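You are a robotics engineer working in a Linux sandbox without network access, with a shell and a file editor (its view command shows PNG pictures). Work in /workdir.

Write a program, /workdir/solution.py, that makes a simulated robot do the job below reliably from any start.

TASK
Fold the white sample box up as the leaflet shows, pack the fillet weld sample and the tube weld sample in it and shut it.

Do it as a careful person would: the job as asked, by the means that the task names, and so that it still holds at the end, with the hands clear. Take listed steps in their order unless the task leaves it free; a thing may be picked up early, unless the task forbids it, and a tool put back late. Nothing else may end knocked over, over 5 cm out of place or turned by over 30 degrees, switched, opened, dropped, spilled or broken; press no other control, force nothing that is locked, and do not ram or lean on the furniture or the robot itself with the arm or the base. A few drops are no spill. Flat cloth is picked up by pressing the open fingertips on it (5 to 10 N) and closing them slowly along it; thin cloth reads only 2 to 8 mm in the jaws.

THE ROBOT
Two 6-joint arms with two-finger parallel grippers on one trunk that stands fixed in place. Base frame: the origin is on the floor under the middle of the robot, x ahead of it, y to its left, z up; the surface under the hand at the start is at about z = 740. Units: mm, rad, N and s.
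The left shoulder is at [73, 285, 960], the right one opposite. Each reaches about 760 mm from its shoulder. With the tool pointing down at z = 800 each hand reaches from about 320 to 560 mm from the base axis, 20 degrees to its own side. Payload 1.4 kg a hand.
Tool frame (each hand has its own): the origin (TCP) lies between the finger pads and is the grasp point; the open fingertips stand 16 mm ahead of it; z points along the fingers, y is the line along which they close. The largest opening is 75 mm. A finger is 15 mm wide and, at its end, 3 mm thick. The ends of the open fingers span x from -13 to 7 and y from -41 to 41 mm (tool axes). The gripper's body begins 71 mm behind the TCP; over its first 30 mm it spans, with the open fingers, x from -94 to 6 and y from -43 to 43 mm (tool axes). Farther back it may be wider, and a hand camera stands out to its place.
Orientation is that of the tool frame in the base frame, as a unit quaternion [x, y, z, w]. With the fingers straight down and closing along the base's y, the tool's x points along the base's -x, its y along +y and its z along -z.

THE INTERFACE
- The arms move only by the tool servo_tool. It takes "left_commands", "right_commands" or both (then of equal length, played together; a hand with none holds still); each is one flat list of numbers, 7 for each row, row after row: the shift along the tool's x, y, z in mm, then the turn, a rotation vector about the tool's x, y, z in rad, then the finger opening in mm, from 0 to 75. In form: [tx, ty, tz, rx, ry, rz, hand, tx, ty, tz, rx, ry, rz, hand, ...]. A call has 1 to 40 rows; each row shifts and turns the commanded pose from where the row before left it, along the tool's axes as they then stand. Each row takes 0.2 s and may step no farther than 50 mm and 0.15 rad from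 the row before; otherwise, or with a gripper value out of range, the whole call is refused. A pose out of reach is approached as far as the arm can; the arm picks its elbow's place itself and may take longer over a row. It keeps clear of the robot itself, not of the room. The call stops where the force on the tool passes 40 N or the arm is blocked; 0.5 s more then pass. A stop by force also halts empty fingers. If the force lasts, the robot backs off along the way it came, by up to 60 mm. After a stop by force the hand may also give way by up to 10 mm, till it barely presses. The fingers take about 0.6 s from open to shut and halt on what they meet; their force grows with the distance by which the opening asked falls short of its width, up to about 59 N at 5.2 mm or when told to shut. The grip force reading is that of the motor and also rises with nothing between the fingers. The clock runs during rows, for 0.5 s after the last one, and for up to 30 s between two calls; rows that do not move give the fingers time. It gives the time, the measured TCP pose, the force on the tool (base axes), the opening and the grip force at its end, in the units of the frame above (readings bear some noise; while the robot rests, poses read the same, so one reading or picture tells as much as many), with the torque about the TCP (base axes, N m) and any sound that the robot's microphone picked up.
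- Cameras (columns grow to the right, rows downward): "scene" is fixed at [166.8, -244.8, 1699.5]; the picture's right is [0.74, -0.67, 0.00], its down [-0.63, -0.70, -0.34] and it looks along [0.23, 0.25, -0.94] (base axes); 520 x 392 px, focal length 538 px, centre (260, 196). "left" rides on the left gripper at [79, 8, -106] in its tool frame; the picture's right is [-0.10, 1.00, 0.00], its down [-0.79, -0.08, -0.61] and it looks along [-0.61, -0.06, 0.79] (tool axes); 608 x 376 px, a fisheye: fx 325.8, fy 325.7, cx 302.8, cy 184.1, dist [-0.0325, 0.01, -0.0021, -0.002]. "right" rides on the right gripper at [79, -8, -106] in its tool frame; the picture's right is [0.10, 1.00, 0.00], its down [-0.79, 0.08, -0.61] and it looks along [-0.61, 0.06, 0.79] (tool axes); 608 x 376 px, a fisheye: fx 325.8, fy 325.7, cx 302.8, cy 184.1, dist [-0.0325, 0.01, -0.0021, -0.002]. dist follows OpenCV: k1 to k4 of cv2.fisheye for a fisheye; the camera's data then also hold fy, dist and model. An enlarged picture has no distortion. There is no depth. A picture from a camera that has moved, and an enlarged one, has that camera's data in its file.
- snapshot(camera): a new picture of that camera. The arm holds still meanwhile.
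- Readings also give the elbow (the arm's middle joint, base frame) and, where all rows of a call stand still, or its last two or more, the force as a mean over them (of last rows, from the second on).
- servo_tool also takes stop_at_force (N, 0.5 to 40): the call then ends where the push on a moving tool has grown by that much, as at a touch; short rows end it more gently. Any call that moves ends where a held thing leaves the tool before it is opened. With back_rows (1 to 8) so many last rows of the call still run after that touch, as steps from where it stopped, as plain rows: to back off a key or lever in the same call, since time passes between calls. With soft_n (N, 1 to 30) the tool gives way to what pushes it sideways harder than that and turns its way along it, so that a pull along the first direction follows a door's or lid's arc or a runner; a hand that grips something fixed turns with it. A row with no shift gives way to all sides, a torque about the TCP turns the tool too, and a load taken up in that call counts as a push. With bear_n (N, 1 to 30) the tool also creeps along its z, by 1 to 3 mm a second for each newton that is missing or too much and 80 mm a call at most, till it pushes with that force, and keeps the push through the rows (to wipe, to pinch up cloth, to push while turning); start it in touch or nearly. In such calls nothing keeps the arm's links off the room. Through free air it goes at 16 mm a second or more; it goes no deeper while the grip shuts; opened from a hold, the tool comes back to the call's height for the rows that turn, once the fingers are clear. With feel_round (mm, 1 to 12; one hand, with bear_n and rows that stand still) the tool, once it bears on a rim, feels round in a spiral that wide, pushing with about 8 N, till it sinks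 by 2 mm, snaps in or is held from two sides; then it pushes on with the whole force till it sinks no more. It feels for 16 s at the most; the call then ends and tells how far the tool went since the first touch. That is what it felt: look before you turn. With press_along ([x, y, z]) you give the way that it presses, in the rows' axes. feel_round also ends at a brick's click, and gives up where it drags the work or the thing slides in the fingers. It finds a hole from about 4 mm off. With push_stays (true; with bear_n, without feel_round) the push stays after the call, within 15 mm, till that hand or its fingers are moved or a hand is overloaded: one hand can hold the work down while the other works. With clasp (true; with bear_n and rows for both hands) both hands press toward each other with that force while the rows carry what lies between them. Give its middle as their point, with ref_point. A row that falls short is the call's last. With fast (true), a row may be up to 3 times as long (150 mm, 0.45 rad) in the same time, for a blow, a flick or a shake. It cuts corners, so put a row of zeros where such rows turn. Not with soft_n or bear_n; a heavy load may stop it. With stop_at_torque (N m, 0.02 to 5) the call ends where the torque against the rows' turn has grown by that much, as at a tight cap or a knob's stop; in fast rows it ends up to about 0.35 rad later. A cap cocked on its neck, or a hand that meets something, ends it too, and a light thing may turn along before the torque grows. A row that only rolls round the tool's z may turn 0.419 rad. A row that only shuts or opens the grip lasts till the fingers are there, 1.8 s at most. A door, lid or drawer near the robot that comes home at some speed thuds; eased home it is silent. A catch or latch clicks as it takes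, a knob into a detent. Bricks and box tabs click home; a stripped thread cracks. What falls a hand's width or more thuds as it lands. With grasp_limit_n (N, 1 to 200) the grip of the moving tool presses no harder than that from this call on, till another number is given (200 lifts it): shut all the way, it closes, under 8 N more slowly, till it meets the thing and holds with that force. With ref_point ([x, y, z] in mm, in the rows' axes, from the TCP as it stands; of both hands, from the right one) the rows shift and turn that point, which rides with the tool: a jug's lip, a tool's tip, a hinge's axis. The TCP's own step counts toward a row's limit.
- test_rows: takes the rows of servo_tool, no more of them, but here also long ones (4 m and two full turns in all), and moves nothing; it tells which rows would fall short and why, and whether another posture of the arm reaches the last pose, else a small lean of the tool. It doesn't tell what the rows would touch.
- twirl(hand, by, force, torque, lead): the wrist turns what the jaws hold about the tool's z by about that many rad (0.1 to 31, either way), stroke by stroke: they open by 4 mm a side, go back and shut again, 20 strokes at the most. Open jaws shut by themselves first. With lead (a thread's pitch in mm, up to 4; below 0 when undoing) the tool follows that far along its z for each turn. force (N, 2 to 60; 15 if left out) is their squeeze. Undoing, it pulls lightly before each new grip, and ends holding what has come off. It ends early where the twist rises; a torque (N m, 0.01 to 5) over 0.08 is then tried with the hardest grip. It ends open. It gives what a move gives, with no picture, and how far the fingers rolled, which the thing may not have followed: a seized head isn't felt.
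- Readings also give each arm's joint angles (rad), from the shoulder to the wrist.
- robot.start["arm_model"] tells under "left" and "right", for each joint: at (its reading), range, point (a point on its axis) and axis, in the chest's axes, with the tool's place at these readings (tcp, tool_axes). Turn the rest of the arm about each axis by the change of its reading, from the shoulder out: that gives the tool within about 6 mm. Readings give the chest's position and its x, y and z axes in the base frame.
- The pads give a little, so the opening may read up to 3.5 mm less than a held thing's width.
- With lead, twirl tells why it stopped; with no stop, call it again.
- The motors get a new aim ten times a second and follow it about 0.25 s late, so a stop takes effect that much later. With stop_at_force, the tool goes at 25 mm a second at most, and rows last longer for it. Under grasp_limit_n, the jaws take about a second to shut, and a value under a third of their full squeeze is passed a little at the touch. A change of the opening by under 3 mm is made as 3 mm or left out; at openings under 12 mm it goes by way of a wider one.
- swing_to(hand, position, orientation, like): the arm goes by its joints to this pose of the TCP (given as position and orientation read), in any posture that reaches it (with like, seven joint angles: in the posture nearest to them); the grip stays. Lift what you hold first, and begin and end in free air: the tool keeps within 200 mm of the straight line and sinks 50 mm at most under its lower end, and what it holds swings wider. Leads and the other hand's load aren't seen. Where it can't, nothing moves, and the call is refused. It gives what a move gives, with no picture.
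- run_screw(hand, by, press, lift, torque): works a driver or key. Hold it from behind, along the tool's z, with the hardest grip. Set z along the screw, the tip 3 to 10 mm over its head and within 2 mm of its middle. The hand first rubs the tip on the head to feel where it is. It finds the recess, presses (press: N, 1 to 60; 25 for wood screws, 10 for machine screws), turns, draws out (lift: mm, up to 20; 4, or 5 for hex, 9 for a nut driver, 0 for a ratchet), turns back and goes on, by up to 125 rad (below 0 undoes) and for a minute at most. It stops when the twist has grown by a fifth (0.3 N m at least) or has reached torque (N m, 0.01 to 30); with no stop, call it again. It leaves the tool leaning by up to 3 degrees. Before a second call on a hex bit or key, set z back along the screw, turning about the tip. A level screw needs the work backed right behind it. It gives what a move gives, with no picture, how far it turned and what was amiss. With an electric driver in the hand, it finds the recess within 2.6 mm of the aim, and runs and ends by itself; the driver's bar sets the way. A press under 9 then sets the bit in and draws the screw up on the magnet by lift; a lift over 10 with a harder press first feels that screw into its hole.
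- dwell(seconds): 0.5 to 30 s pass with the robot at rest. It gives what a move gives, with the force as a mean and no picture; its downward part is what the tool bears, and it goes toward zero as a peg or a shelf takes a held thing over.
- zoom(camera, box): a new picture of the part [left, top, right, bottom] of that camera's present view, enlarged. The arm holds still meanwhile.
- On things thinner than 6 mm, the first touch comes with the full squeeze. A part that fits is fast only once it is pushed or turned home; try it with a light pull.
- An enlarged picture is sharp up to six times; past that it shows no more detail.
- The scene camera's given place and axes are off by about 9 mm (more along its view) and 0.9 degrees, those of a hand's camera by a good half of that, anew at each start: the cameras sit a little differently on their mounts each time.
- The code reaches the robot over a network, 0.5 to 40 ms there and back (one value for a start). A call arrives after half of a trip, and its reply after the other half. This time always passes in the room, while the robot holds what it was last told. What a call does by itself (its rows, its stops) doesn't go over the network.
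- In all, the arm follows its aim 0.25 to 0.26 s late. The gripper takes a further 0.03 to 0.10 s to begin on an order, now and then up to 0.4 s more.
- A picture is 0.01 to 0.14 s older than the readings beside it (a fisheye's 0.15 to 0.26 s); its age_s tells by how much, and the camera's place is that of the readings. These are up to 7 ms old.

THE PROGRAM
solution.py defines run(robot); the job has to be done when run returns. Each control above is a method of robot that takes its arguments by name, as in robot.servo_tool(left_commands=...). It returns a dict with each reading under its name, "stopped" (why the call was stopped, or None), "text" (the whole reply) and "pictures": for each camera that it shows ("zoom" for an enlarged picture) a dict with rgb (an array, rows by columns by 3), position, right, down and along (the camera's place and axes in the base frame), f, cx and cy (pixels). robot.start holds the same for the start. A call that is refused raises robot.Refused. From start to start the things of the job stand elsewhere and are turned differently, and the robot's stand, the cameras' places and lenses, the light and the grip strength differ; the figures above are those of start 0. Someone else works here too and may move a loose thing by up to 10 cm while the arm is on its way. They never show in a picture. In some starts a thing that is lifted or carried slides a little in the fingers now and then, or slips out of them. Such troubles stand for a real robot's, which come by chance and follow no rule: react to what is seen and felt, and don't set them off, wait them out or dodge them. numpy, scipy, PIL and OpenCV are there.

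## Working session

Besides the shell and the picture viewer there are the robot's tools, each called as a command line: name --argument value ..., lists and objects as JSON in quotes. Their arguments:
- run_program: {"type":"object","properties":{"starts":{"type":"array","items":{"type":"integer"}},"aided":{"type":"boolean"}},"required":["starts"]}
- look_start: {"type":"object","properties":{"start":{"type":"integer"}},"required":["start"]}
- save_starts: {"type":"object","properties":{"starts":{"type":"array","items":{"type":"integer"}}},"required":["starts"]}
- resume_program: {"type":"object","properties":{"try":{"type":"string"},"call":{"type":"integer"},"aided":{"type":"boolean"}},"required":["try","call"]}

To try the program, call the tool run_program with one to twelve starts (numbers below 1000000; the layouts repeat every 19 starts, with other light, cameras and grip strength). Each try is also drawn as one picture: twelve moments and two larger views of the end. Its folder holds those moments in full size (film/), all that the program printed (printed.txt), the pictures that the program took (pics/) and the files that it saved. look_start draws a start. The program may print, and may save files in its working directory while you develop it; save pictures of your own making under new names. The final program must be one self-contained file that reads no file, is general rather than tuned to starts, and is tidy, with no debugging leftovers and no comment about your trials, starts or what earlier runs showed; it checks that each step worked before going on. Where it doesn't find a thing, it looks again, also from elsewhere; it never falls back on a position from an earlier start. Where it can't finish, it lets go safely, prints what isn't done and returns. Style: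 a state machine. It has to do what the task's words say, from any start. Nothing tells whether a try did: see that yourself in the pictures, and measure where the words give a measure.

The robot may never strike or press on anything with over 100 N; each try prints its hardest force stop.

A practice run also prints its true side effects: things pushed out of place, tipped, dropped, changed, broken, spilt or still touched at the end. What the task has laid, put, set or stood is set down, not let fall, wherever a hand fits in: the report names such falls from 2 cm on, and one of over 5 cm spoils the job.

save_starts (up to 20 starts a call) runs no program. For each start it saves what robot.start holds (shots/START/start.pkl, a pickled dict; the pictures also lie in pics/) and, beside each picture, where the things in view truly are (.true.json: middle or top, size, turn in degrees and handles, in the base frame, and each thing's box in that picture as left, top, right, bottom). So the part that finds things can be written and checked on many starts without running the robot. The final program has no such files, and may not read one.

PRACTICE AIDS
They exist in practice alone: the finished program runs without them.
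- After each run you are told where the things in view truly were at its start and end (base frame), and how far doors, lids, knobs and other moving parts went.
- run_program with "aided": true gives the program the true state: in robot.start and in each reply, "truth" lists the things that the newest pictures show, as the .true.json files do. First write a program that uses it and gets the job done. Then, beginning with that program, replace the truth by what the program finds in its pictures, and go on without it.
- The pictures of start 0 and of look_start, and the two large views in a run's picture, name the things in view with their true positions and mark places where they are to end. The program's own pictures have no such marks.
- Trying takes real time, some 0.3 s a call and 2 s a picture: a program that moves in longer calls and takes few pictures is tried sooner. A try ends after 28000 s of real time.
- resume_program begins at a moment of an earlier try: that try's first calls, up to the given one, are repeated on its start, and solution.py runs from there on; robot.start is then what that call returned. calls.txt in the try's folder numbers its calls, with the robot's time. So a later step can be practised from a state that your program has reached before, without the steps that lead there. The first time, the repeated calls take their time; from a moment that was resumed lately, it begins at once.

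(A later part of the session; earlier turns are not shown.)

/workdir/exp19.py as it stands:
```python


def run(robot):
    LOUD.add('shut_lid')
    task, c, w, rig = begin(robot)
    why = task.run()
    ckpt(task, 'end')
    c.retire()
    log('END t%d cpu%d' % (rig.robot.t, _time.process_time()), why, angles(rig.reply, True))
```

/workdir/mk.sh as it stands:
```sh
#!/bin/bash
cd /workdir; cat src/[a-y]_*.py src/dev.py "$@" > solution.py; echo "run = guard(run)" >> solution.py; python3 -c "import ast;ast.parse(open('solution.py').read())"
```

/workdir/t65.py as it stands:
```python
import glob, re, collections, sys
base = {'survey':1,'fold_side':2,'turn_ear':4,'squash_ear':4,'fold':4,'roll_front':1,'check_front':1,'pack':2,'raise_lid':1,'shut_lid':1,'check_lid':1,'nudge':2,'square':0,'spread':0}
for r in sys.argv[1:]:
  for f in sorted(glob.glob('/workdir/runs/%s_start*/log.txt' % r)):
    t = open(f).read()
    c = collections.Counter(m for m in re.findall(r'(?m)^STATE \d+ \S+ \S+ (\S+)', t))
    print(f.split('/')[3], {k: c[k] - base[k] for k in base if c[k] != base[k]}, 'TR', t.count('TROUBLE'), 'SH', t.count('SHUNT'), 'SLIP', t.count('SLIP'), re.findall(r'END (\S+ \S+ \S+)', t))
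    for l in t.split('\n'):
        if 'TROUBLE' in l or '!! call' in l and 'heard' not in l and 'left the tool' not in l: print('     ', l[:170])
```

resume_program --try "136_start85" --call 360 --aided true

```text
start 85: the program ran to its end; ended at 722 s after 11 calls; force stops 0; side effects: none; picture: runs/147_start85/film.png
truly, at the start (base frame, mm): white sample box middle [389.0, 110.0, 741.0], turned -13.0 degrees; fillet weld sample middle [457.0, -309.0, 749.0], turned 82.0 degrees; white sample box inside top [389.0, 112.0, 743.0], turned -13.0 degrees; tube weld sample middle [314.0, -231.0, 751.0], turned -67.0 degrees; white sample box left side middle [286.0, 135.0, 741.0], turned to -0.0 degrees (shut 90.0, open 0.0); white sample box left front ear middle [261.0, 30.0, 741.0], turned to -0.0 degrees (shut 90.0, open 0.0); white sample box front wall middle [363.0, 3.0, 741.0], turned to -0.0 degrees (shut 90.0, open 0.0); white sample box wall top middle [356.0, -29.0, 741.0], turned to -0.0 degrees (shut 90.0, open 0.0); white sample box inner wall middle [348.0, -60.0, 741.0], turned to -0.0 degrees (shut 90.0, open 0.0); white sample box left back ear middle [311.0, 239.0, 741.0], turned to 0.0 degrees (shut 90.0, open 0.0); white sample box back wall middle [414.0, 218.0, 741.0], turned to -0.0 degrees (shut 90.0, open 0.0); white sample box right side middle [492.0, 86.0, 741.0], turned to -0.0 degrees (shut 90.0, open 0.0); white sample box right front ear middle [467.0, -19.0, 741.0], turned to -0.0 degrees (shut 90.0, open 0.0); white sample box right back ear middle [516.0, 191.0, 741.0], turned to 0.0 degrees (shut 90.0, open 0.0); white sample box lid middle [439.0, 321.0, 741.0], turned to 0.0 degrees (shut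 90.0, open 0.0); white sample box left lid wing middle [348.0, 346.0, 741.0], turned to 0.0 degrees (shut 90.0, open 0.0)
truly, at the end (base frame, mm): white sample box middle [382.0, 93.0, 742.0], turned -1.0 degrees; fillet weld sample middle [457.0, -309.0, 749.0], turned 82.0 degrees; white sample box inside top [382.0, 94.0, 743.0], turned -1.0 degrees; tube weld sample middle [314.0, -231.0, 751.0], turned -67.0 degrees; white sample box left lid wing middle [291.0, 313.0, 742.0], turned to 0.0 degrees (shut 90.0, open 0.0); white sample box lid middle [385.0, 309.0, 741.0], turned to 0.0 degrees (shut 90.0, open 0.0); white sample box lid flap middle [386.0, 410.0, 742.0], turned to 0.0 degrees (shut 90.0, open 0.0); white sample box left back ear middle [335.0, 170.0, 771.0], turned to 93.4 degrees (shut 90.0, open 0.0); white sample box back wall middle [384.0, 203.0, 742.0], turned to -0.0 degrees (shut 90.0, open 0.0); white sample box right lid wing middle [480.0, 311.0, 742.0], turned to 0.1 degrees (shut 90.0, open 0.0); white sample box right back ear middle [431.0, 166.0, 771.0], turned to 98.5 degrees (shut 90.0, open 0.0); white sample box left side middle [305.0, 94.0, 771.0], turned to 88.7 degrees (shut 90.0, open 0.0); large ball finial middle [396.0, 570.0, 766.0], turned -90.0 degrees; white sample box inner wall middle [380.0, -71.0, 786.0], turned to 0.9 degrees (shut 90.0, open 0.0); white sample box right side middle [459.0, 92.0, 771.0], turned to 89.2 degrees (shut 90.0, open 0.0); small ball finial middle [466.0, 570.0, 760.0], turned -90.0 degrees
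truly, parts that move: white sample box left side turns from 90 (shut) to 0 (open) degrees: -0 at the start, -0 to 150 on the way, 88.7 at the end; white sample box left front ear turns from 90 (shut) to 0 (open) degrees: -0 at the start, -41 to 172 on the way, 93.1 at the end; white sample box front wall turns from 90 (shut) to 0 (open) degrees: -0 at the start, -1.7 to 73.5 on the way, 27.8 at the end; white sample box wall top turns from 90 (shut) to 0 (open) degrees: -0 at the start, -0.2 to 12.5 on the way, 0.7 at the end; white sample box inner wall turns from 90 (shut) to 0 (open) degrees: -0 at the start, -0 to 11.4 on the way, 0.9 at the end; white sample box left back ear turns from 90 (shut) to 0 (open) degrees: 0 at the start, -32.2 to 172 on the way, 93.4 at the end; white sample box back wall turns from 90 (shut) to 0 (open) degrees: -0 at the start, -1.3 to 0.8 on the way, -0 at the end; white sample box right side turns from 90 (shut) to 0 (open) degrees: -0 at the start, -0 to 160.6 on the way, 89.2 at the end
```

```bash
cd /workdir; cut -c1-200 runs/147_start85/log.txt
```

```text
END roll front failed (Can't get local object 'run.<locals>.<lambda>') S+=89 S-=89 be+=98 be-=93 box=382,93,742,-1,0
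```

```bash
cd /workdir && ./mk.sh exp19.py
```

```text
(no output)
```

run_program --starts '[92,93,94,95,96,97,98,99,100,101]' --aided true

```text
start 92: the program ran to its end; ended at 1321 s after 765 calls; force stops 0; side effects: none; picture: runs/148_start92/film.png
truly, at the start (base frame, mm): white sample box middle [273.0, 34.0, 741.0], turned 1.0 degrees; fillet weld sample middle [423.0, -137.0, 749.0], turned 90.0 degrees; white sample box inside top [273.0, 35.0, 743.0], turned 1.0 degrees; tube weld sample middle [556.0, -212.0, 751.0], turned 86.0 degrees; white sample box inner wall middle [276.0, -142.0, 741.0], turned to -0.0 degrees (shut 90.0, open 0.0); white sample box back wall middle [271.0, 144.0, 741.0], turned to -0.0 degrees (shut 90.0, open 0.0); white sample box left side middle [168.0, 32.0, 741.0], turned to -0.0 degrees (shut 90.0, open 0.0); white sample box wall top middle [276.0, -110.0, 741.0], turned to -0.0 degrees (shut 90.0, open 0.0); white sample box left back ear middle [166.0, 139.0, 741.0], turned to 0.0 degrees (shut 90.0, open 0.0); white sample box right side middle [379.0, 35.0, 741.0], turned to -0.0 degrees (shut 90.0, open 0.0); white sample box front wall middle [275.0, -77.0, 741.0], turned to -0.0 degrees (shut 90.0, open 0.0); white sample box right back ear middle [377.0, 143.0, 741.0], turned to 0.0 degrees (shut 90.0, open 0.0); white sample box right front ear middle [381.0, -72.0, 741.0], turned to -0.0 degrees (shut 90.0, open 0.0); white sample box left front ear middle [170.0, -76.0, 741.0], turned to -0.0 degrees (shut 90.0, open 0.0); white sample box lid middle [270.0, 250.0, 741.0], turned to 0.0 degrees (shut 90.0, open 0.0); white sample box left lid wing middle [175.0,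 252.0, 741.0], turned to 0.0 degrees (shut 90.0, open 0.0)
truly, at the end (base frame, mm): white sample box wall top middle [389.0, -211.0, 800.0], turned to 85.0 degrees (shut 90.0, open 0.0); white sample box front wall middle [389.0, -214.0, 771.0], turned to 89.5 degrees (shut 90.0, open 0.0); white sample box inner wall middle [389.0, -207.0, 771.0], turned to 94.2 degrees (shut 90.0, open 0.0); white sample box lid flap middle [389.0, -202.0, 771.0], turned to 86.2 degrees (shut 90.0, open 0.0); white sample box left side middle [311.0, -134.0, 771.0], turned to 89.6 degrees (shut 90.0, open 0.0); white sample box left lid wing middle [315.0, -129.0, 775.0], turned to 89.3 degrees (shut 90.0, open 0.0); white sample box lid middle [387.0, -125.0, 797.0], turned to 93.7 degrees (shut 90.0, open 0.0); white sample box right side middle [464.0, -131.0, 771.0], turned to 91.0 degrees (shut 90.0, open 0.0); white sample box back wall middle [386.0, -49.0, 771.0], turned to 87.9 degrees (shut 90.0, open 0.0); large ball finial middle [396.0, 620.0, 766.0], turned -90.0 degrees; small ball finial middle [466.0, 620.0, 760.0], turned -90.0 degrees; large ball finial middle [396.0, 690.0, 766.0], turned -90.0 degrees
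truly, parts that move: white sample box inner wall turns from 90 (shut) to 0 (open) degrees: -0 at the start, -0.8 to 109.7 on the way, 94.2 at the end; white sample box back wall turns from 90 (shut) to 0 (open) degrees: -0 at the start, -1 to 90.5 on the way, 87.9 at the end; white sample box left side turns from 90 (shut) to 0 (open) degrees: -0 at the start, -0 to 151.2 on the way, 89.6 at the end; white sample box wall top turns from 90 (shut) to 0 (open) degrees: -0 at the start, -0.7 to 98.1 on the way, 85 at the end; white sample box left back ear turns from 90 (shut) to 0 (open) degrees: 0 at the start, -35.5 to 172 on the way, 89.5 at the end; white sample box right side turns from 90 (shut) to 0 (open) degrees: -0 at the start, -0 to 160.1 on the way, 91 at the end; white sample box front wall turns from 90 (shut) to 0 (open) degrees: -0 at the start, -0 to 90.5 on the way, 89.5 at the end; white sample box right back ear turns from 90 (shut) to 0 (open) degrees: 0 at the start, -74.1 to 172 on the way, 89.7 at the end

start 93: the program ran to its end; ended at 1067 s after 616 calls; force stops 0; side effects: none; picture: runs/148_start93/film.png
truly, at the start (base frame, mm): white sample box middle [407.0, 29.0, 741.0], turned -34.0 degrees; fillet weld sample middle [578.0, -155.0, 749.0], turned 5.0 degrees; white sample box inside top [408.0, 31.0, 743.0], turned -34.0 degrees; tube weld sample middle [533.0, -257.0, 751.0], turned -30.0 degrees; white sample box left side middle [319.0, 88.0, 741.0], turned to -0.0 degrees (shut 90.0, open 0.0); white sample box left front ear middle [259.0, -1.0, 741.0], turned to -0.0 degrees (shut 90.0, open 0.0); white sample box left back ear middle [379.0, 178.0, 741.0], turned to 0.0 degrees (shut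 90.0, open 0.0); white sample box front wall middle [345.0, -63.0, 741.0], turned to -0.0 degrees (shut 90.0, open 0.0); white sample box back wall middle [469.0, 121.0, 741.0], turned to -0.0 degrees (shut 90.0, open 0.0); white sample box wall top middle [327.0, -89.0, 741.0], turned to -0.0 degrees (shut 90.0, open 0.0); white sample box inner wall middle [309.0, -116.0, 741.0], turned to -0.0 degrees (shut 90.0, open 0.0); white sample box right side middle [495.0, -30.0, 741.0], turned to -0.0 degrees (shut 90.0, open 0.0); white sample box right front ear middle [434.0, -119.0, 741.0], turned to -0.0 degrees (shut 90.0, open 0.0); white sample box right back ear middle [555.0, 60.0, 741.0], turned to 0.0 degrees (shut 90.0, open 0.0); white sample box left lid wing middle [451.0, 264.0, 741.0], turned to 0.0 degrees (shut 90.0, open 0.0); white sample box lid middle [528.0, 209.0, 741.0], turned to 0.0 degrees (shut 90.0, open 0.0)
truly, at the end (base frame, mm): white sample box wall top middle [393.0, -202.0, 799.0], turned to 91.4 degrees (shut 90.0, open 0.0); white sample box left front ear middle [345.0, -203.0, 771.0], turned to 89.6 degrees (shut 90.0, open 0.0); white sample box front wall middle [393.0, -206.0, 771.0], turned to 89.5 degrees (shut 90.0, open 0.0); white sample box inner wall middle [393.0, -199.0, 771.0], turned to 87.9 degrees (shut 90.0, open 0.0); white sample box lid flap middle [393.0, -194.0, 773.0], turned to 87.0 degrees (shut 90.0, open 0.0); white sample box left side middle [314.0, -126.0, 771.0], turned to 89.4 degrees (shut 90.0, open 0.0); white sample box left lid wing middle [319.0, -122.0, 776.0], turned to 90.1 degrees (shut 90.0, open 0.0); white sample box lid middle [391.0, -117.0, 798.0], turned to 92.9 degrees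 (shut 90.0, open 0.0); large ball finial middle [446.0, 520.0, 766.0], turned -90.0 degrees; white sample box right side middle [467.0, -122.0, 771.0], turned to 91.3 degrees (shut 90.0, open 0.0); small ball finial middle [516.0, 520.0, 760.0], turned -90.0 degrees; large ball finial middle [446.0, 590.0, 766.0], turned -90.0 degrees; white sample box back wall middle [389.0, -41.0, 771.0], turned to 87.9 degrees (shut 90.0, open 0.0); small ball finial middle [516.0, 590.0, 760.0], turned -90.0 degrees; small ball finial middle [581.0, 555.0, 760.0], turned -90.0 degrees
truly, parts that move: white sample box left side turns from 90 (shut) to 0 (open) degrees: -0 at the start, -0 to 150.8 on the way, 89.4 at the end; white sample box left front ear turns from 90 (shut) to 0 (open) degrees: -0 at the start, -43.9 to 172 on the way, 89.6 at the end; white sample box left back ear turns from 90 (shut) to 0 (open) degrees: 0 at the start, -34.9 to 172 on the way, 89.5 at the end; white sample box front wall turns from 90 (shut) to 0 (open) degrees: -0 at the start, -0 to 90.5 on the way, 89.5 at the end; white sample box back wall turns from 90 (shut) to 0 (open) degrees: -0 at the start, -1.2 to 90.5 on the way, 87.9 at the end; white sample box wall top turns from 90 (shut) to 0 (open) degrees: -0 at the start, -0.3 to 98 on the way, 91.4 at the end; white sample box inner wall turns from 90 (shut) to 0 (open) degrees: -0 at the start, -0 to 108.5 on the way, 87.9 at the end; white sample box right side turns from 90 (shut) to 0 (open) degrees: -0 at the start, -0 to 160.7 on the way, 91.3 at the end

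start 94: the program ran to its end; ended at 1351 s after 714 calls; force stops 0; side effects: none; picture: runs/148_start94/film.png
truly, at the start (base frame, mm): white sample box middle [331.0, 35.0, 741.0], turned 31.0 degrees; fillet weld sample middle [466.0, -269.0, 749.0], turned -62.0 degrees; white sample box inside top [330.0, 37.0, 743.0], turned 31.0 degrees; tube weld sample middle [259.0, -338.0, 751.0], turned -129.0 degrees; white sample box back wall middle [275.0, 130.0, 741.0], turned to -0.0 degrees (shut 90.0, open 0.0); white sample box left side middle [240.0, -19.0, 741.0], turned to -0.0 degrees (shut 90.0, open 0.0); white sample box left back ear middle [186.0, 74.0, 741.0], turned to 0.0 degrees (shut 90.0, open 0.0); white sample box left front ear middle [295.0, -111.0, 741.0], turned to -0.0 degrees (shut 90.0, open 0.0); white sample box right side middle [422.0, 89.0, 741.0], turned to -0.0 degrees (shut 90.0, open 0.0); white sample box inner wall middle [421.0, -115.0, 741.0], turned to -0.0 degrees (shut 90.0, open 0.0); white sample box right back ear middle [367.0, 182.0, 741.0], turned to 0.0 degrees (shut 90.0, open 0.0); white sample box front wall middle [388.0, -60.0, 741.0], turned to -0.0 degrees (shut 90.0, open 0.0); white sample box wall top middle [404.0, -88.0, 741.0], turned to -0.0 degrees (shut 90.0, open 0.0); white sample box lid middle [221.0, 221.0, 741.0], turned to 0.0 degrees (shut 90.0, open 0.0); white sample box left lid wing middle [138.0, 176.0, 741.0], turned to 0.0 degrees (shut 90.0, open 0.0); white sample box right front ear middle [477.0, -4.0, 741.0], turned to -0.0 degrees (shut 90.0, open 0.0)
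truly, at the end (base frame, mm): white sample box wall top middle [406.0, -241.0, 800.0], turned to 85.6 degrees (shut 90.0, open 0.0); white sample box front wall middle [406.0, -244.0, 771.0], turned to 89.5 degrees (shut 90.0, open 0.0); white sample box inner wall middle [406.0, -237.0, 771.0], turned to 93.7 degrees (shut 90.0, open 0.0); white sample box lid flap middle [406.0, -233.0, 769.0], turned to 85.3 degrees (shut 90.0, open 0.0); white sample box left side middle [329.0, -163.0, 771.0], turned to 90.6 degrees (shut 90.0, open 0.0); white sample box left lid wing middle [334.0, -159.0, 774.0], turned to 90.4 degrees (shut 90.0, open 0.0); white sample box lid middle [405.0, -155.0, 796.0], turned to 94.5 degrees (shut 90.0, open 0.0); large ball finial middle [346.0, 520.0, 766.0], turned -90.0 degrees; small ball finial middle [416.0, 520.0, 760.0], turned -90.0 degrees; white sample box right side middle [481.0, -162.0, 771.0], turned to 91.3 degrees (shut 90.0, open 0.0); large ball finial middle [346.0, 590.0, 766.0], turned -90.0 degrees; white sample box back wall middle [405.0, -80.0, 771.0], turned to 88.0 degrees (shut 90.0, open 0.0); small ball finial middle [416.0, 590.0, 760.0], turned -90.0 degrees; small ball finial middle [481.0, 555.0, 760.0], turned -90.0 degrees
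truly, parts that move: white sample box back wall turns from 90 (shut) to 0 (open) degrees: -0 at the start, -1.1 to 90.5 on the way, 88 at the end; white sample box left side turns from 90 (shut) to 0 (open) degrees: -0 at the start, -0 to 151.3 on the way, 90.6 at the end; white sample box left back ear turns from 90 (shut) to 0 (open) degrees: 0 at the start, -46 to 172 on the way, 89.8 at the end; white sample box left front ear turns from 90 (shut) to 0 (open) degrees: -0 at the start, -37.4 to 172 on the way, 89.6 at the end; white sample box right side turns from 90 (shut) to 0 (open) degrees: -0 at the start, -0 to 160.5 on the way, 91.3 at the end; white sample box inner wall turns from 90 (shut) to 0 (open) degrees: -0 at the start, -0 to 109.3 on the way, 93.7 at the end; white sample box right back ear turns from 90 (shut) to 0 (open) degrees: 0 at the start, -76 to 172 on the way, 90 at the end; white sample box front wall turns from 90 (shut) to 0 (open) degrees: -0 at the start, -1.9 to 90.6 on the way, 89.5 at the end

start 95: the program ran to its end; ended at 1177 s after 628 calls; force stops 0; side effects: none; picture: runs/148_start95/film.png
truly, at the start (base frame, mm): white sample box middle [299.0, 5.0, 741.0], turned 30.0 degrees; fillet weld sample middle [330.0, -248.0, 749.0], turned 37.0 degrees; white sample box inside top [298.0, 6.0, 743.0], turned 30.0 degrees; tube weld sample middle [493.0, -227.0, 751.0], turned -8.0 degrees; white sample box back wall middle [244.0, 101.0, 741.0], turned to -0.0 degrees (shut 90.0, open 0.0); white sample box left side middle [207.0, -48.0, 741.0], turned to -0.0 degrees (shut 90.0, open 0.0); white sample box right side middle [390.0, 57.0, 741.0], turned to -0.0 degrees (shut 90.0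, open 0.0); white sample box left back ear middle [154.0, 46.0, 741.0], turned to 0.0 degrees (shut 90.0, open 0.0); white sample box front wall middle [354.0, -92.0, 741.0], turned to -0.0 degrees (shut 90.0, open 0.0); white sample box right back ear middle [337.0, 150.0, 741.0], turned to 0.0 degrees (shut 90.0, open 0.0); white sample box left front ear middle [261.0, -141.0, 741.0], turned to -0.0 degrees (shut 90.0, open 0.0); white sample box wall top middle [370.0, -120.0, 741.0], turned to -0.0 degrees (shut 90.0, open 0.0); white sample box right front ear middle [444.0, -36.0, 741.0], turned to -0.0 degrees (shut 90.0, open 0.0); white sample box lid middle [191.0, 192.0, 741.0], turned to -0.0 degrees (shut 90.0, open 0.0); white sample box inner wall middle [386.0, -147.0, 741.0], turned to -0.0 degrees (shut 90.0, open 0.0); white sample box left lid wing middle [108.0, 148.0, 741.0], turned to 0.0 degrees (shut 90.0, open 0.0)
truly, at the end (base frame, mm): white sample box wall top middle [466.0, -180.0, 800.0], turned to 90.2 degrees (shut 90.0, open 0.0); white sample box left side middle [372.0, -123.0, 771.0], turned to 90.2 degrees (shut 90.0, open 0.0); white sample box left lid wing middle [375.0, -118.0, 777.0], turned to 90.2 degrees (shut 90.0, open 0.0); white sample box front wall middle [466.0, -183.0, 771.0], turned to 89.5 degrees (shut 90.0, open 0.0); white sample box lid flap middle [464.0, -172.0, 775.0], turned to 87.7 degrees (shut 90.0, open 0.0); white sample box inner wall middle [465.0, -176.0, 771.0], turned to 89.1 degrees (shut 90.0, open 0.0); large ball finial middle [346.0, 570.0, 766.0], turned -90.0 degrees; white sample box lid middle [444.0, -97.0, 800.0], turned to 92.1 degrees (shut 90.0, open 0.0); small ball finial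 middle [416.0, 570.0, 760.0], turned -90.0 degrees; large ball finial middle [346.0, 640.0, 766.0], turned -90.0 degrees; white sample box back wall middle [425.0, -24.0, 771.0], turned to 87.8 degrees (shut 90.0, open 0.0); white sample box right side middle [520.0, -85.0, 771.0], turned to 91.1 degrees (shut 90.0, open 0.0); small ball finial middle [481.0, 605.0, 760.0], turned -90.0 degrees; small ball finial middle [416.0, 640.0, 760.0], turned -90.0 degrees
truly, parts that move: white sample box back wall turns from 90 (shut) to 0 (open) degrees: -0 at the start, -1.7 to 90.5 on the way, 87.8 at the end; white sample box left side turns from 90 (shut) to 0 (open) degrees: -0 at the start, -0 to 151 on the way, 90.2 at the end; white sample box right side turns from 90 (shut) to 0 (open) degrees: -0 at the start, -0 to 160.9 on the way, 91.1 at the end; white sample box left back ear turns from 90 (shut) to 0 (open) degrees: 0 at the start, -44.7 to 172 on the way, 89.5 at the end; white sample box front wall turns from 90 (shut) to 0 (open) degrees: -0 at the start, -1.2 to 90.6 on the way, 89.5 at the end; white sample box right back ear turns from 90 (shut) to 0 (open) degrees: 0 at the start, -77.2 to 172 on the way, 89.7 at the end; white sample box left front ear turns from 90 (shut) to 0 (open) degrees: -0 at the start, -35.9 to 172 on the way, 89.6 at the end; white sample box wall top turns from 90 (shut) to 0 (open) degrees: -0 at the start, -0.3 to 97.6 on the way, 90.2 at the end

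start 96: the program ran to its end; ended at 1134 s after 649 calls; force stops 0; side effects: none; picture: runs/148_start96/film.png
truly, at the start (base frame, mm): white sample box middle [375.0, 15.0, 741.0], turned 35.0 degrees; fillet weld sample middle [452.0, -250.0, 749.0], turned 143.0 degrees; white sample box inside top [374.0, 16.0, 743.0], turned 35.0 degrees; tube weld sample middle [317.0, -239.0, 751.0], turned -115.0 degrees; white sample box right lid wing middle [324.0, 248.0, 741.0], turned to 0.0 degrees (shut 90.0, open 0.0); large ball finial middle [346.0, 570.0, 766.0], turned -90.0 degrees; white sample box lid flap middle [191.0, 273.0, 741.0], turned to 0.0 degrees (shut 90.0, open 0.0); small ball finial middle [416.0, 570.0, 760.0], turned -90.0 degrees; white sample box left front ear middle [351.0, -134.0, 741.0], turned to -0.0 degrees (shut 90.0, open 0.0); white sample box lid middle [249.0, 191.0, 741.0], turned to 0.0 degrees (shut 90.0, open 0.0); large ball finial middle [346.0, 640.0, 766.0], turned -90.0 degrees; white sample box right back ear middle [398.0, 163.0, 741.0], turned to 0.0 degrees (shut 90.0, open 0.0); small ball finial middle [416.0, 640.0, 760.0], turned -90.0 degrees; white sample box left side middle [289.0, -47.0, 741.0], turned to -0.0 degrees (shut 90.0, open 0.0); small ball finial middle [481.0, 605.0, 760.0], turned -90.0 degrees; white sample box inner wall middle [476.0, -128.0, 741.0], turned to -0.0 degrees (shut 90.0, open 0.0)
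truly, at the end (base frame, mm): white sample box wall top middle [409.0, -224.0, 800.0], turned to 84.6 degrees (shut 90.0, open 0.0); white sample box front wall middle [409.0, -228.0, 771.0], turned to 89.5 degrees (shut 90.0, open 0.0); white sample box inner wall middle [409.0, -221.0, 771.0], turned to 94.7 degrees (shut 90.0, open 0.0); white sample box lid flap middle [409.0, -216.0, 774.0], turned to 87.3 degrees (shut 90.0, open 0.0); white sample box left lid wing middle [337.0, -141.0, 777.0], turned to 89.4 degrees (shut 90.0, open 0.0); white sample box left side middle [333.0, -145.0, 771.0], turned to 89.3 degrees (shut 90.0, open 0.0); white sample box lid middle [410.0, -139.0, 799.0], turned to 92.5 degrees (shut 90.0, open 0.0); large ball finial middle [346.0, 570.0, 766.0], turned -90.0 degrees; white sample box right side middle [486.0, -147.0, 771.0], turned to 91.0 degrees (shut 90.0, open 0.0); white sample box left back ear middle [363.0, -67.0, 771.0], turned to 89.6 degrees (shut 90.0, open 0.0); small ball finial middle [416.0, 570.0, 760.0], turned -90.0 degrees; white sample box back wall middle [411.0, -63.0, 771.0], turned to 87.8 degrees (shut 90.0, open 0.0); large ball finial middle [346.0, 640.0, 766.0], turned -90.0 degrees; small ball finial middle [481.0, 605.0, 760.0], turned -90.0 degrees; small ball finial middle [416.0, 640.0, 760.0], turned -90.0 degrees
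truly, parts that move: white sample box right lid wing turns from 90 (shut) to 0 (open) degrees: 0 at the start, 0 to 172 on the way, 89.2 at the end; white sample box lid flap turns from 90 (shut) to 0 (open) degrees: 0 at the start, 0 to 137.6 on the way, 87.3 at the end; white sample box left front ear turns from 90 (shut) to 0 (open) degrees: -0 at the start, -40.8 to 172 on the way, 89.6 at the end; white sample box lid turns from 90 (shut) to 0 (open) degrees: 0 at the start, -0.4 to 92.5 on the way, 92.5 at the end; white sample box right back ear turns from 90 (shut) to 0 (open) degrees: 0 at the start, -75.9 to 172 on the way, 89.8 at the end; white sample box left side turns from 90 (shut) to 0 (open) degrees: -0 at the start, -0 to 152.4 on the way, 89.3 at the end; white sample box inner wall turns from 90 (shut) to 0 (open) degrees: -0 at the start, -0 to 110.2 on the way, 94.7 at the end; white sample box left lid wing turns from 90 (shut) to 0 (open) degrees: 0 at the start, 0 to 172 on the way, 89.4 at the end

start 97: the program ran to its end; ended at 1109 s after 615 calls; force stops 1, the hardest at 40 N; side effects: none; picture: runs/148_start97/film.png
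truly, at the start (base frame, mm): white sample box middle [417.0, 39.0, 741.0], turned 0.0 degrees; fillet weld sample middle [645.0, -259.0, 749.0], turned -50.0 degrees; white sample box inside top [417.0, 41.0, 743.0], turned 0.0 degrees; tube weld sample middle [253.0, -176.0, 751.0], turned 91.0 degrees; white sample box inner wall middle [416.0, -136.0, 741.0], turned to -0.0 degrees (shut 90.0, open 0.0); large ball finial middle [396.0, 520.0, 766.0], turned -90.0 degrees; white sample box wall top middle [416.0, -104.0, 741.0], turned to -0.0 degrees (shut 90.0, open 0.0); white sample box lid flap middle [418.0, 356.0, 741.0], turned to 0.0 degrees (shut 90.0, open 0.0); white sample box left front ear middle [311.0, -68.0, 741.0], turned to -0.0 degrees (shut 90.0, open 0.0); white sample box front wall middle [416.0, -71.0, 741.0], turned to -0.0 degrees (shut 90.0, open 0.0); large ball finial middle [396.0, 590.0, 766.0], turned -90.0 degrees; white sample box left lid wing middle [323.0, 259.0, 741.0], turned to 0.0 degrees (shut 90.0, open 0.0); small ball finial middle [466.0, 520.0, 760.0], turned -90.0 degrees; white sample box lid middle [418.0, 256.0, 741.0], turned to 0.0 degrees (shut 90.0, open 0.0); small ball finial middle [466.0, 590.0, 760.0], turned -90.0 degrees; white sample box right front ear middle [522.0, -69.0, 741.0], turned to -0.0 degrees (shut 90.0, open 0.0)
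truly, at the end (base frame, mm): white sample box wall top middle [431.0, -220.0, 800.0], turned to 83.9 degrees (shut 90.0, open 0.0); white sample box front wall middle [431.0, -223.0, 771.0], turned to 89.5 degrees (shut 90.0, open 0.0); white sample box lid flap middle [431.0, -211.0, 776.0], turned to 88.1 degrees (shut 90.0, open 0.0); white sample box inner wall middle [431.0, -216.0, 772.0], turned to 95.3 degrees (shut 90.0, open 0.0); white sample box left lid wing middle [357.0, -140.0, 778.0], turned to 89.7 degrees (shut 90.0, open 0.0); white sample box left side middle [353.0, -143.0, 771.0], turned to 91.1 degrees (shut 90.0, open 0.0); large ball finial middle [396.0, 520.0, 766.0], turned -90.0 degrees; white sample box lid middle [429.0, -134.0, 800.0], turned to 91.6 degrees (shut 90.0, open 0.0); small ball finial middle [466.0, 520.0, 760.0], turned -90.0 degrees; large ball finial middle [396.0, 590.0, 766.0], turned -90.0 degrees; white sample box left back ear middle [380.0, -64.0, 770.0], turned to 90.2 degrees (shut 90.0, open 0.0); white sample box right side middle [506.0, -139.0, 771.0], turned to 89.2 degrees (shut 90.0, open 0.0); white sample box back wall middle [427.0, -59.0, 771.0], turned to 87.9 degrees (shut 90.0, open 0.0); small ball finial middle [466.0, 590.0, 760.0], turned -90.0 degrees; small ball finial middle [531.0, 555.0, 760.0], turned -90.0 degrees
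truly, parts that move: white sample box inner wall turns from 90 (shut) to 0 (open) degrees: -0 at the start, -0 to 108.8 on the way, 95.3 at the end; white sample box wall top turns from 90 (shut) to 0 (open) degrees: -0 at the start, -0.1 to 97.6 on the way, 83.9 at the end; white sample box lid flap turns from 90 (shut) to 0 (open) degrees: 0 at the start, 0 to 137.6 on the way, 88.1 at the end; white sample box left front ear turns from 90 (shut) to 0 (open) degrees: -0 at the start, -76.2 to 172 on the way, 89.6 at the end; white sample box front wall turns from 90 (shut) to 0 (open) degrees: -0 at the start, -0 to 90.6 on the way, 89.5 at the end; white sample box left lid wing turns from 90 (shut) to 0 (open) degrees: 0 at the start, 0 to 172 on the way, 89.7 at the end; white sample box lid turns from 90 (shut) to 0 (open) degrees: 0 at the start, -0.3 to 91.7 on the way, 91.6 at the end; white sample box right front ear turns from 90 (shut) to 0 (open) degrees: -0 at the start, -41.7 to 172 on the way, 90.6 at the end

start 98: the program ran to its end; ended at 1229 s after 683 calls; force stops 0; side effects: none; picture: runs/148_start98/film.png
truly, at the start (base frame, mm): white sample box middle [408.0, 188.0, 741.0], turned 11.0 degrees; fillet weld sample middle [671.0, 42.0, 749.0], turned 39.0 degrees; white sample box inside top [408.0, 190.0, 743.0], turned 11.0 degrees; tube weld sample middle [470.0, -90.0, 751.0], turned 3.0 degrees; white sample box back wall middle [387.0, 297.0, 741.0], turned to -0.0 degrees (shut 90.0, open 0.0); white sample box left back ear middle [284.0, 274.0, 741.0], turned to 0.0 degrees (shut 90.0, open 0.0); white sample box left side middle [304.0, 168.0, 741.0], turned to -0.0 degrees (shut 90.0,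 open 0.0); white sample box lid middle [367.0, 401.0, 741.0], turned to 0.0 degrees (shut 90.0, open 0.0); white sample box left lid wing middle [274.0, 386.0, 741.0], turned to 0.0 degrees (shut 90.0, open 0.0); white sample box right back ear middle [491.0, 314.0, 741.0], turned to 0.0 degrees (shut 90.0, open 0.0); white sample box left front ear middle [325.0, 63.0, 741.0], turned to -0.0 degrees (shut 90.0, open 0.0); white sample box inner wall middle [441.0, 16.0, 741.0], turned to -0.0 degrees (shut 90.0, open 0.0); white sample box right side middle [512.0, 208.0, 741.0], turned to -0.0 degrees (shut 90.0, open 0.0); white sample box right lid wing middle [459.0, 422.0, 741.0], turned to 0.0 degrees (shut 90.0, open 0.0); white sample box wall top middle [435.0, 48.0, 741.0], turned to -0.0 degrees (shut 90.0, open 0.0); white sample box front wall middle [429.0, 80.0, 741.0], turned to -0.0 degrees (shut 90.0, open 0.0)
truly, at the end (base frame, mm): white sample box wall top middle [437.0, -221.0, 800.0], turned to 89.9 degrees (shut 90.0, open 0.0); white sample box front wall middle [438.0, -225.0, 771.0], turned to 89.5 degrees (shut 90.0, open 0.0); white sample box inner wall middle [437.0, -218.0, 771.0], turned to 89.4 degrees (shut 90.0, open 0.0); white sample box lid flap middle [437.0, -213.0, 769.0], turned to 85.5 degrees (shut 90.0, open 0.0); white sample box left side middle [360.0, -144.0, 771.0], turned to 90.1 degrees (shut 90.0, open 0.0); white sample box left lid wing middle [364.0, -139.0, 774.0], turned to 89.5 degrees (shut 90.0, open 0.0); white sample box lid middle [436.0, -136.0, 796.0], turned to 94.3 degrees (shut 90.0, open 0.0); white sample box left back ear middle [388.0, -65.0, 770.0], turned to 89.8 degrees (shut 90.0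, open 0.0); white sample box right side middle [512.0, -142.0, 771.0], turned to 90.8 degrees (shut 90.0, open 0.0); white sample box back wall middle [435.0, -60.0, 771.0], turned to 88.0 degrees (shut 90.0, open 0.0); large ball finial middle [446.0, 670.0, 766.0], turned -90.0 degrees; small ball finial middle [516.0, 670.0, 760.0], turned -90.0 degrees
truly, parts that move: white sample box back wall turns from 90 (shut) to 0 (open) degrees: -0 at the start, -0.9 to 90.5 on the way, 88 at the end; white sample box left back ear turns from 90 (shut) to 0 (open) degrees: 0 at the start, -41.1 to 172 on the way, 89.8 at the end; white sample box left side turns from 90 (shut) to 0 (open) degrees: -0 at the start, -0 to 152.6 on the way, 90.1 at the end; white sample box lid turns from 90 (shut) to 0 (open) degrees: 0 at the start, -0.2 to 94.3 on the way, 94.3 at the end; white sample box left lid wing turns from 90 (shut) to 0 (open) degrees: 0 at the start, 0 to 172 on the way, 89.5 at the end; white sample box right back ear turns from 90 (shut) to 0 (open) degrees: 0 at the start, -56.2 to 172 on the way, 89.9 at the end; white sample box left front ear turns from 90 (shut) to 0 (open) degrees: -0 at the start, -50.6 to 172 on the way, 89.6 at the end; white sample box inner wall turns from 90 (shut) to 0 (open) degrees: -0 at the start, -0 to 113.5 on the way, 89.4 at the end

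start 99: the program ran to its end; ended at 1109 s after 629 calls; force stops 0; side effects: none; picture: runs/148_start99/film.png
truly, at the start (base frame, mm): white sample box middle [310.0, 110.0, 741.0], turned -33.0 degrees; fillet weld sample middle [454.0, -66.0, 749.0], turned -171.0 degrees; white sample box inside top [311.0, 111.0, 743.0], turned -33.0 degrees; tube weld sample middle [575.0, -176.0, 751.0], turned -52.0 degrees; white sample box back wall middle [369.0, 203.0, 741.0], turned to -0.0 degrees (shut 90.0, open 0.0); white sample box left side middle [221.0, 167.0, 741.0], turned to -0.0 degrees (shut 90.0, open 0.0); white sample box right side middle [399.0, 53.0, 741.0], turned to -0.0 degrees (shut 90.0, open 0.0); white sample box front wall middle [250.0, 17.0, 741.0], turned to -0.0 degrees (shut 90.0, open 0.0); white sample box left back ear middle [279.0, 258.0, 741.0], turned to 0.0 degrees (shut 90.0, open 0.0); white sample box right back ear middle [457.0, 144.0, 741.0], turned to 0.0 degrees (shut 90.0, open 0.0); white sample box wall top middle [233.0, -11.0, 741.0], turned to -0.0 degrees (shut 90.0, open 0.0); white sample box left front ear middle [163.0, 76.0, 741.0], turned to -0.0 degrees (shut 90.0, open 0.0); white sample box right front ear middle [341.0, -38.0, 741.0], turned to -0.0 degrees (shut 90.0, open 0.0); white sample box inner wall middle [215.0, -38.0, 741.0], turned to -0.0 degrees (shut 90.0, open 0.0); white sample box lid middle [426.0, 292.0, 741.0], turned to 0.0 degrees (shut 90.0, open 0.0); white sample box left lid wing middle [349.0, 346.0, 741.0], turned to 0.0 degrees (shut 90.0, open 0.0)
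truly, at the end (base frame, mm): white sample box middle [370.0, -152.0, 741.0], turned -2.0 degrees; white sample box wall top middle [368.0, -231.0, 800.0], turned to 86.3 degrees (shut 90.0, open 0.0); white sample box left front ear middle [320.0, -229.0, 771.0], turned to 89.6 degrees (shut 90.0, open 0.0); white sample box front wall middle [368.0, -234.0, 771.0], turned to 89.5 degrees (shut 90.0, open 0.0); white sample box lid flap middle [368.0, -223.0, 777.0], turned to 88.1 degrees (shut 90.0, open 0.0); white sample box inner wall middle [368.0, -227.0, 771.0], turned to 93.0 degrees (shut 90.0, open 0.0); white sample box left lid wing middle [298.0, -147.0, 778.0], turned to 89.4 degrees (shut 90.0, open 0.0); white sample box lid middle [370.0, -145.0, 800.0], turned to 91.7 degrees (shut 90.0, open 0.0); white sample box left side middle [293.0, -150.0, 771.0], turned to 89.3 degrees (shut 90.0, open 0.0); white sample box right side middle [447.0, -155.0, 771.0], turned to 89.3 degrees (shut 90.0, open 0.0); white sample box back wall middle [372.0, -70.0, 771.0], turned to 87.8 degrees (shut 90.0, open 0.0); large ball finial middle [396.0, 670.0, 766.0], turned -90.0 degrees; small ball finial middle [466.0, 670.0, 760.0], turned -90.0 degrees
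truly, parts that move: white sample box back wall turns from 90 (shut) to 0 (open) degrees: -0 at the start, -1.6 to 90.4 on the way, 87.8 at the end; white sample box left side turns from 90 (shut) to 0 (open) degrees: -0 at the start, -0 to 150.4 on the way, 89.3 at the end; white sample box right side turns from 90 (shut) to 0 (open) degrees: -0 at the start, -0 to 150.5 on the way, 89.3 at the end; white sample box front wall turns from 90 (shut) to 0 (open) degrees: -0 at the start, -1.3 to 90.6 on the way, 89.5 at the end; white sample box left back ear turns from 90 (shut) to 0 (open) degrees: 0 at the start, -32.8 to 172 on the way, 89.5 at the end; white sample box right back ear turns from 90 (shut) to 0 (open) degrees: 0 at the start, -34.8 to 172 on the way, 89.5 at the end; white sample box wall top turns from 90 (shut) to 0 (open) degrees: -0 at the start, -0.3 to 98.3 on the way, 86.3 at the end; white sample box left front ear turns from 90 (shut) to 0 (open) degrees: -0 at the start, -42.3 to 172 on the way, 89.6 at the end

start 100: the program ran to its end; ended at 1075 s after 604 calls; force stops 0; side effects: none; picture: runs/148_start100/film.png
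truly, at the start (base frame, mm): white sample box middle [469.0, 127.0, 741.0], turned 9.0 degrees; fillet weld sample middle [575.0, -111.0, 749.0], turned 61.0 degrees; white sample box inside top [469.0, 129.0, 743.0], turned 9.0 degrees; tube weld sample middle [413.0, -221.0, 751.0], turned 122.0 degrees; white sample box left side middle [365.0, 110.0, 741.0], turned to -0.0 degrees (shut 90.0, open 0.0); white sample box left back ear middle [348.0, 216.0, 741.0], turned to 0.0 degrees (shut 90.0, open 0.0); white sample box left front ear middle [383.0, 4.0, 741.0], turned to -0.0 degrees (shut 90.0, open 0.0); white sample box back wall middle [451.0, 237.0, 741.0], turned to -0.0 degrees (shut 90.0, open 0.0); white sample box front wall middle [487.0, 18.0, 741.0], turned to -0.0 degrees (shut 90.0, open 0.0); white sample box left lid wing middle [340.0, 329.0, 741.0], turned to 0.0 degrees (shut 90.0, open 0.0); white sample box inner wall middle [498.0, -45.0, 741.0], turned to -0.0 degrees (shut 90.0, open 0.0); white sample box wall top middle [493.0, -14.0, 741.0], turned to -0.0 degrees (shut 90.0, open 0.0); white sample box lid middle [434.0, 341.0, 741.0], turned to 0.0 degrees (shut 90.0, open 0.0); white sample box right side middle [574.0, 145.0, 741.0], turned to -0.0 degrees (shut 90.0, open 0.0); white sample box right back ear middle [556.0, 251.0, 741.0], turned to 0.0 degrees (shut 90.0, open 0.0); white sample box right front ear middle [591.0, 38.0, 741.0], turned to -0.0 degrees (shut 90.0, open 0.0)
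truly, at the end (base frame, mm): white sample box wall top middle [406.0, -222.0, 800.0], turned to 84.8 degrees (shut 90.0, open 0.0); white sample box front wall middle [406.0, -225.0, 771.0], turned to 89.5 degrees (shut 90.0, open 0.0); white sample box lid flap middle [406.0, -213.0, 777.0], turned to 88.4 degrees (shut 90.0, open 0.0); white sample box inner wall middle [406.0, -218.0, 771.0], turned to 94.5 degrees (shut 90.0, open 0.0); white sample box left lid wing middle [331.0, -142.0, 778.0], turned to 89.7 degrees (shut 90.0, open 0.0); white sample box left side middle [326.0, -146.0, 771.0], turned to 89.2 degrees (shut 90.0, open 0.0); white sample box lid middle [403.0, -136.0, 801.0], turned to 91.3 degrees (shut 90.0, open 0.0); white sample box right side middle [480.0, -140.0, 771.0], turned to 89.2 degrees (shut 90.0, open 0.0); white sample box left back ear middle [353.0, -67.0, 771.0], turned to 90.0 degrees (shut 90.0, open 0.0); white sample box back wall middle [400.0, -60.0, 771.0], turned to 87.8 degrees (shut 90.0, open 0.0); large ball finial middle [446.0, 620.0, 766.0], turned -90.0 degrees; small ball finial middle [516.0, 620.0, 760.0], turned -90.0 degrees
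truly, parts that move: white sample box left side turns from 90 (shut) to 0 (open) degrees: -0 at the start, -0 to 150.8 on the way, 89.2 at the end; white sample box left back ear turns from 90 (shut) to 0 (open) degrees: 0 at the start, -34.9 to 172 on the way, 90 at the end; white sample box left front ear turns from 90 (shut) to 0 (open) degrees: -0 at the start, -44 to 172 on the way, 89.6 at the end; white sample box back wall turns from 90 (shut) to 0 (open) degrees: -0 at the start, -0.4 to 90.5 on the way, 87.8 at the end; white sample box front wall turns from 90 (shut) to 0 (open) degrees: -0 at the start, -1.6 to 90.6 on the way, 89.5 at the end; white sample box left lid wing turns from 90 (shut) to 0 (open) degrees: 0 at the start, 0 to 172 on the way, 89.7 at the end; white sample box inner wall turns from 90 (shut) to 0 (open) degrees: -0 at the start, -0 to 107 on the way, 94.5 at the end; white sample box wall top turns from 90 (shut) to 0 (open) degrees: -0 at the start, -0.2 to 97.7 on the way, 84.8 at the end

start 101: the program ran to its end; ended at 1281 s after 753 calls; force stops 0; side effects: none; picture: runs/148_start101/film.png
truly, at the start (base frame, mm): white sample box middle [429.0, -124.0, 741.0], turned -33.0 degrees; fillet weld sample middle [257.0, -386.0, 749.0], turned -132.0 degrees; white sample box inside top [430.0, -122.0, 743.0], turned -33.0 degrees; tube weld sample middle [350.0, -452.0, 751.0], turned -60.0 degrees; white sample box inner wall middle [334.0, -271.0, 741.0], turned to -0.0 degrees (shut 90.0, open 0.0); white sample box wall top middle [352.0, -244.0, 741.0], turned to -0.0 degrees (shut 90.0, open 0.0); white sample box front wall middle [369.0, -217.0, 741.0], turned to -0.0 degrees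 (shut 90.0, open 0.0); white sample box left front ear middle [282.0, -158.0, 741.0], turned to -0.0 degrees (shut 90.0, open 0.0); white sample box right front ear middle [460.0, -271.0, 741.0], turned to -0.0 degrees (shut 90.0, open 0.0); white sample box left lid wing middle [468.0, 112.0, 741.0], turned to 0.0 degrees (shut 90.0, open 0.0); white sample box left side middle [340.0, -67.0, 741.0], turned to -0.0 degrees (shut 90.0, open 0.0); white sample box right side middle [518.0, -181.0, 741.0], turned to -0.0 degrees (shut 90.0, open 0.0); white sample box left back ear middle [398.0, 24.0, 741.0], turned to 0.0 degrees (shut 90.0, open 0.0); white sample box lid flap middle [600.0, 143.0, 741.0], turned to 0.0 degrees (shut 90.0, open 0.0); leaflet middle [668.0, -362.0, 873.0], turned -148.0 degrees; white sample box lid middle [545.0, 58.0, 741.0], turned to 0.0 degrees (shut 90.0, open 0.0)
truly, at the end (base frame, mm): white sample box middle [421.0, -153.0, 741.0], turned 13.0 degrees; white sample box left front ear middle [394.0, -240.0, 771.0], turned to 89.6 degrees (shut 90.0, open 0.0); white sample box wall top middle [440.0, -229.0, 800.0], turned to 83.9 degrees (shut 90.0, open 0.0); white sample box left side middle [347.0, -171.0, 771.0], turned to 89.4 degrees (shut 90.0, open 0.0); white sample box left lid wing middle [351.0, -166.0, 777.0], turned to 90.2 degrees (shut 90.0, open 0.0); white sample box front wall middle [440.0, -232.0, 771.0], turned to 89.5 degrees (shut 90.0, open 0.0); white sample box lid flap middle [438.0, -221.0, 774.0], turned to 87.5 degrees (shut 90.0, open 0.0); white sample box inner wall middle [439.0, -225.0, 772.0], turned to 95.3 degrees (shut 90.0, open 0.0); white sample box lid middle [420.0, -146.0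, 799.0], turned to 92.4 degrees (shut 90.0, open 0.0); white sample box right lid wing middle [491.0, -132.0, 777.0], turned to 89.8 degrees (shut 90.0, open 0.0); white sample box back wall middle [402.0, -72.0, 771.0], turned to 87.9 degrees (shut 90.0, open 0.0); white sample box right side middle [496.0, -135.0, 771.0], turned to 89.8 degrees (shut 90.0, open 0.0); leaflet middle [668.0, -362.0, 873.0], turned -148.0 degrees
truly, parts that move: white sample box inner wall turns from 90 (shut) to 0 (open) degrees: -0 at the start, -0 to 110.9 on the way, 95.3 at the end; white sample box wall top turns from 90 (shut) to 0 (open) degrees: -0 at the start, -0.3 to 97.3 on the way, 83.9 at the end; white sample box front wall turns from 90 (shut) to 0 (open) degrees: -0 at the start, -0.2 to 90.6 on the way, 89.5 at the end; white sample box left front ear turns from 90 (shut) to 0 (open) degrees: -0 at the start, -43.7 to 172 on the way, 89.6 at the end; white sample box right front ear turns from 90 (shut) to 0 (open) degrees: -0 at the start, -75.9 to 172 on the way, 89.6 at the end; white sample box left lid wing turns from 90 (shut) to 0 (open) degrees: 0 at the start, 0 to 172 on the way, 90.2 at the end; white sample box left side turns from 90 (shut) to 0 (open) degrees: -0 at the start, -0 to 150.7 on the way, 89.4 at the end; white sample box right side turns from 90 (shut) to 0 (open) degrees: -0 at the start, -0 to 160.6 on the way, 89.8 at the end
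```

```bash
cd /workdir; python3 t65.py 148; grep -H 'END\|leans' runs/148_*/log.txt | sed 's/runs.148_//; s/.log.txt//' | cut -c1-170
```

```text
148_start100 {} TR 0 SH 4 SLIP 0 ['t1075 cpu148 None']
148_start101 {'fold_side': 1, 'fold': 2} TR 2 SH 8 SLIP 0 ['t1280 cpu185 None']
         !! call 415 servo_tool None :: right hand out of reach, approached as far as the arm can: row 1 (row 1: the arm can't take that pose from this posture; short by 0.0 mm
       TROUBLE 521 no room to work on the wing+
         !! call 555 servo_tool stopped in row 3 (left hand): the arm was blocked (hand on something outside); the commanded pose is now the measured one :: stopped in row 3 (l
       TROUBLE 555 the left hand was stopped at its work: stopped in row 3 (left hand): the arm was blocked (hand on something outside); the commanded pose is now the measured 
148_start92 {'fold_side': 1, 'fold': 3} TR 0 SH 8 SLIP 0 ['t1320 cpu191 None']
         !! call 508 servo_tool None :: right hand out of reach, approached as far as the arm can: row 1 (row 1: the arm can't take that pose from this posture; short by 0.0 mm
148_start93 {'fold_side': 1} TR 0 SH 4 SLIP 0 ['t1066 cpu138 None']
148_start94 {'fold_side': 1, 'fold': 1, 'raise_lid': 1} TR 1 SH 8 SLIP 0 ['t1350 cpu251 None']
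         !! call 564 servo_tool stopped in row 2 (right hand): the arm was blocked (hand on something outside); the commanded pose is now the measured one :: stopped in row 2 (
       TROUBLE 564 the right hand was stopped at its work: stopped in row 2 (right hand): the arm was blocked (hand on something outside); the commanded pose is now the measure
148_start95 {'fold_side': 1} TR 0 SH 10 SLIP 0 ['t1176 cpu211 None']
148_start96 {'fold_side': 1, 'squash_ear': 1} TR 0 SH 5 SLIP 0 ['t1133 cpu147 None']
148_start97 {'fold_side': 1, 'nudge': -1} TR 0 SH 4 SLIP 0 ['t1108 cpu201 None']
         !! call 365 servo_tool stopped in row 3 (left hand): the force on the tool passed its limit at 40 N (the readings are from after the stop); the commanded pose is now t
148_start98 {'fold_side': 1} TR 0 SH 8 SLIP 0 ['t1229 cpu188 None']
148_start99 {'pack': 1} TR 0 SH 6 SLIP 0 ['t1109 cpu143 None']
start100:   leans False
start100:   leans False
start100:END t1075 cpu148 None S+=89 S-=89 be-=90 fe-=90 F=90 T=85 I=94 B=88 L=91 w-=90 fl=88
start101:   leans None
start101:   leans False
start101:   leans None
start101:END t1280 cpu185 None S+=90 S-=89 be-=90 fe-=90 F=90 T=84 I=95 B=88 L=92 w+=90 w-=90
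start92:   leans None
start92:   leans False
start92:   leans None
start92:END t1320 cpu191 None S+=91 S-=90 be-=90 fe-=90 F=90 T=85 I=94 B=88 L=94 w-=89 fl=86
start93:   leans False
start93:   leans None
start93:   leans None
start93:END t1066 cpu138 None S+=91 S-=89 be-=90 fe-=90 F=90 T=91 I=88 B=88 L=93 w-=90 fl=87
start94:   leans None
start94:   leans False
start94:   leans False
start94:END t1350 cpu251 None S+=91 S-=91 F=90 T=86 I=94 B=88 L=94 w-=90 fl=85
start95:   leans False
start95:   leans False
start95:END t1176 cpu211 None S+=91 S-=90 fe-=90 F=90 T=90 I=89 B=88 L=92 w+=90 w-=90 fl=88
start96:   leans False
start96:   leans False
start96:END t1133 cpu147 None S+=91 S-=89 be-=90 fe-=90 F=90 T=85 I=95 B=88 L=92 w-=89 fl=87
start97:   leans False
start97:   leans False
start97:END t1108 cpu201 None S+=89 S-=91 be-=90 F=90 T=84 I=95 B=88 L=92 w-=90 fl=88
start98:   leans False
start98:   leans None
start98:   leans None
start98:END t1229 cpu188 None S+=91 S-=90 be-=90 fe-=90 F=90 T=90 I=89 B=88 L=94 w-=90 fl=86
start99:   leans None
start99:   leans False
start99:   leans None
start99:END t1109 cpu143 None S+=89 S-=89 be-=90 fe-=90 F=90 T=86 I=93 B=88 L=92 w-=89 fl=88
```

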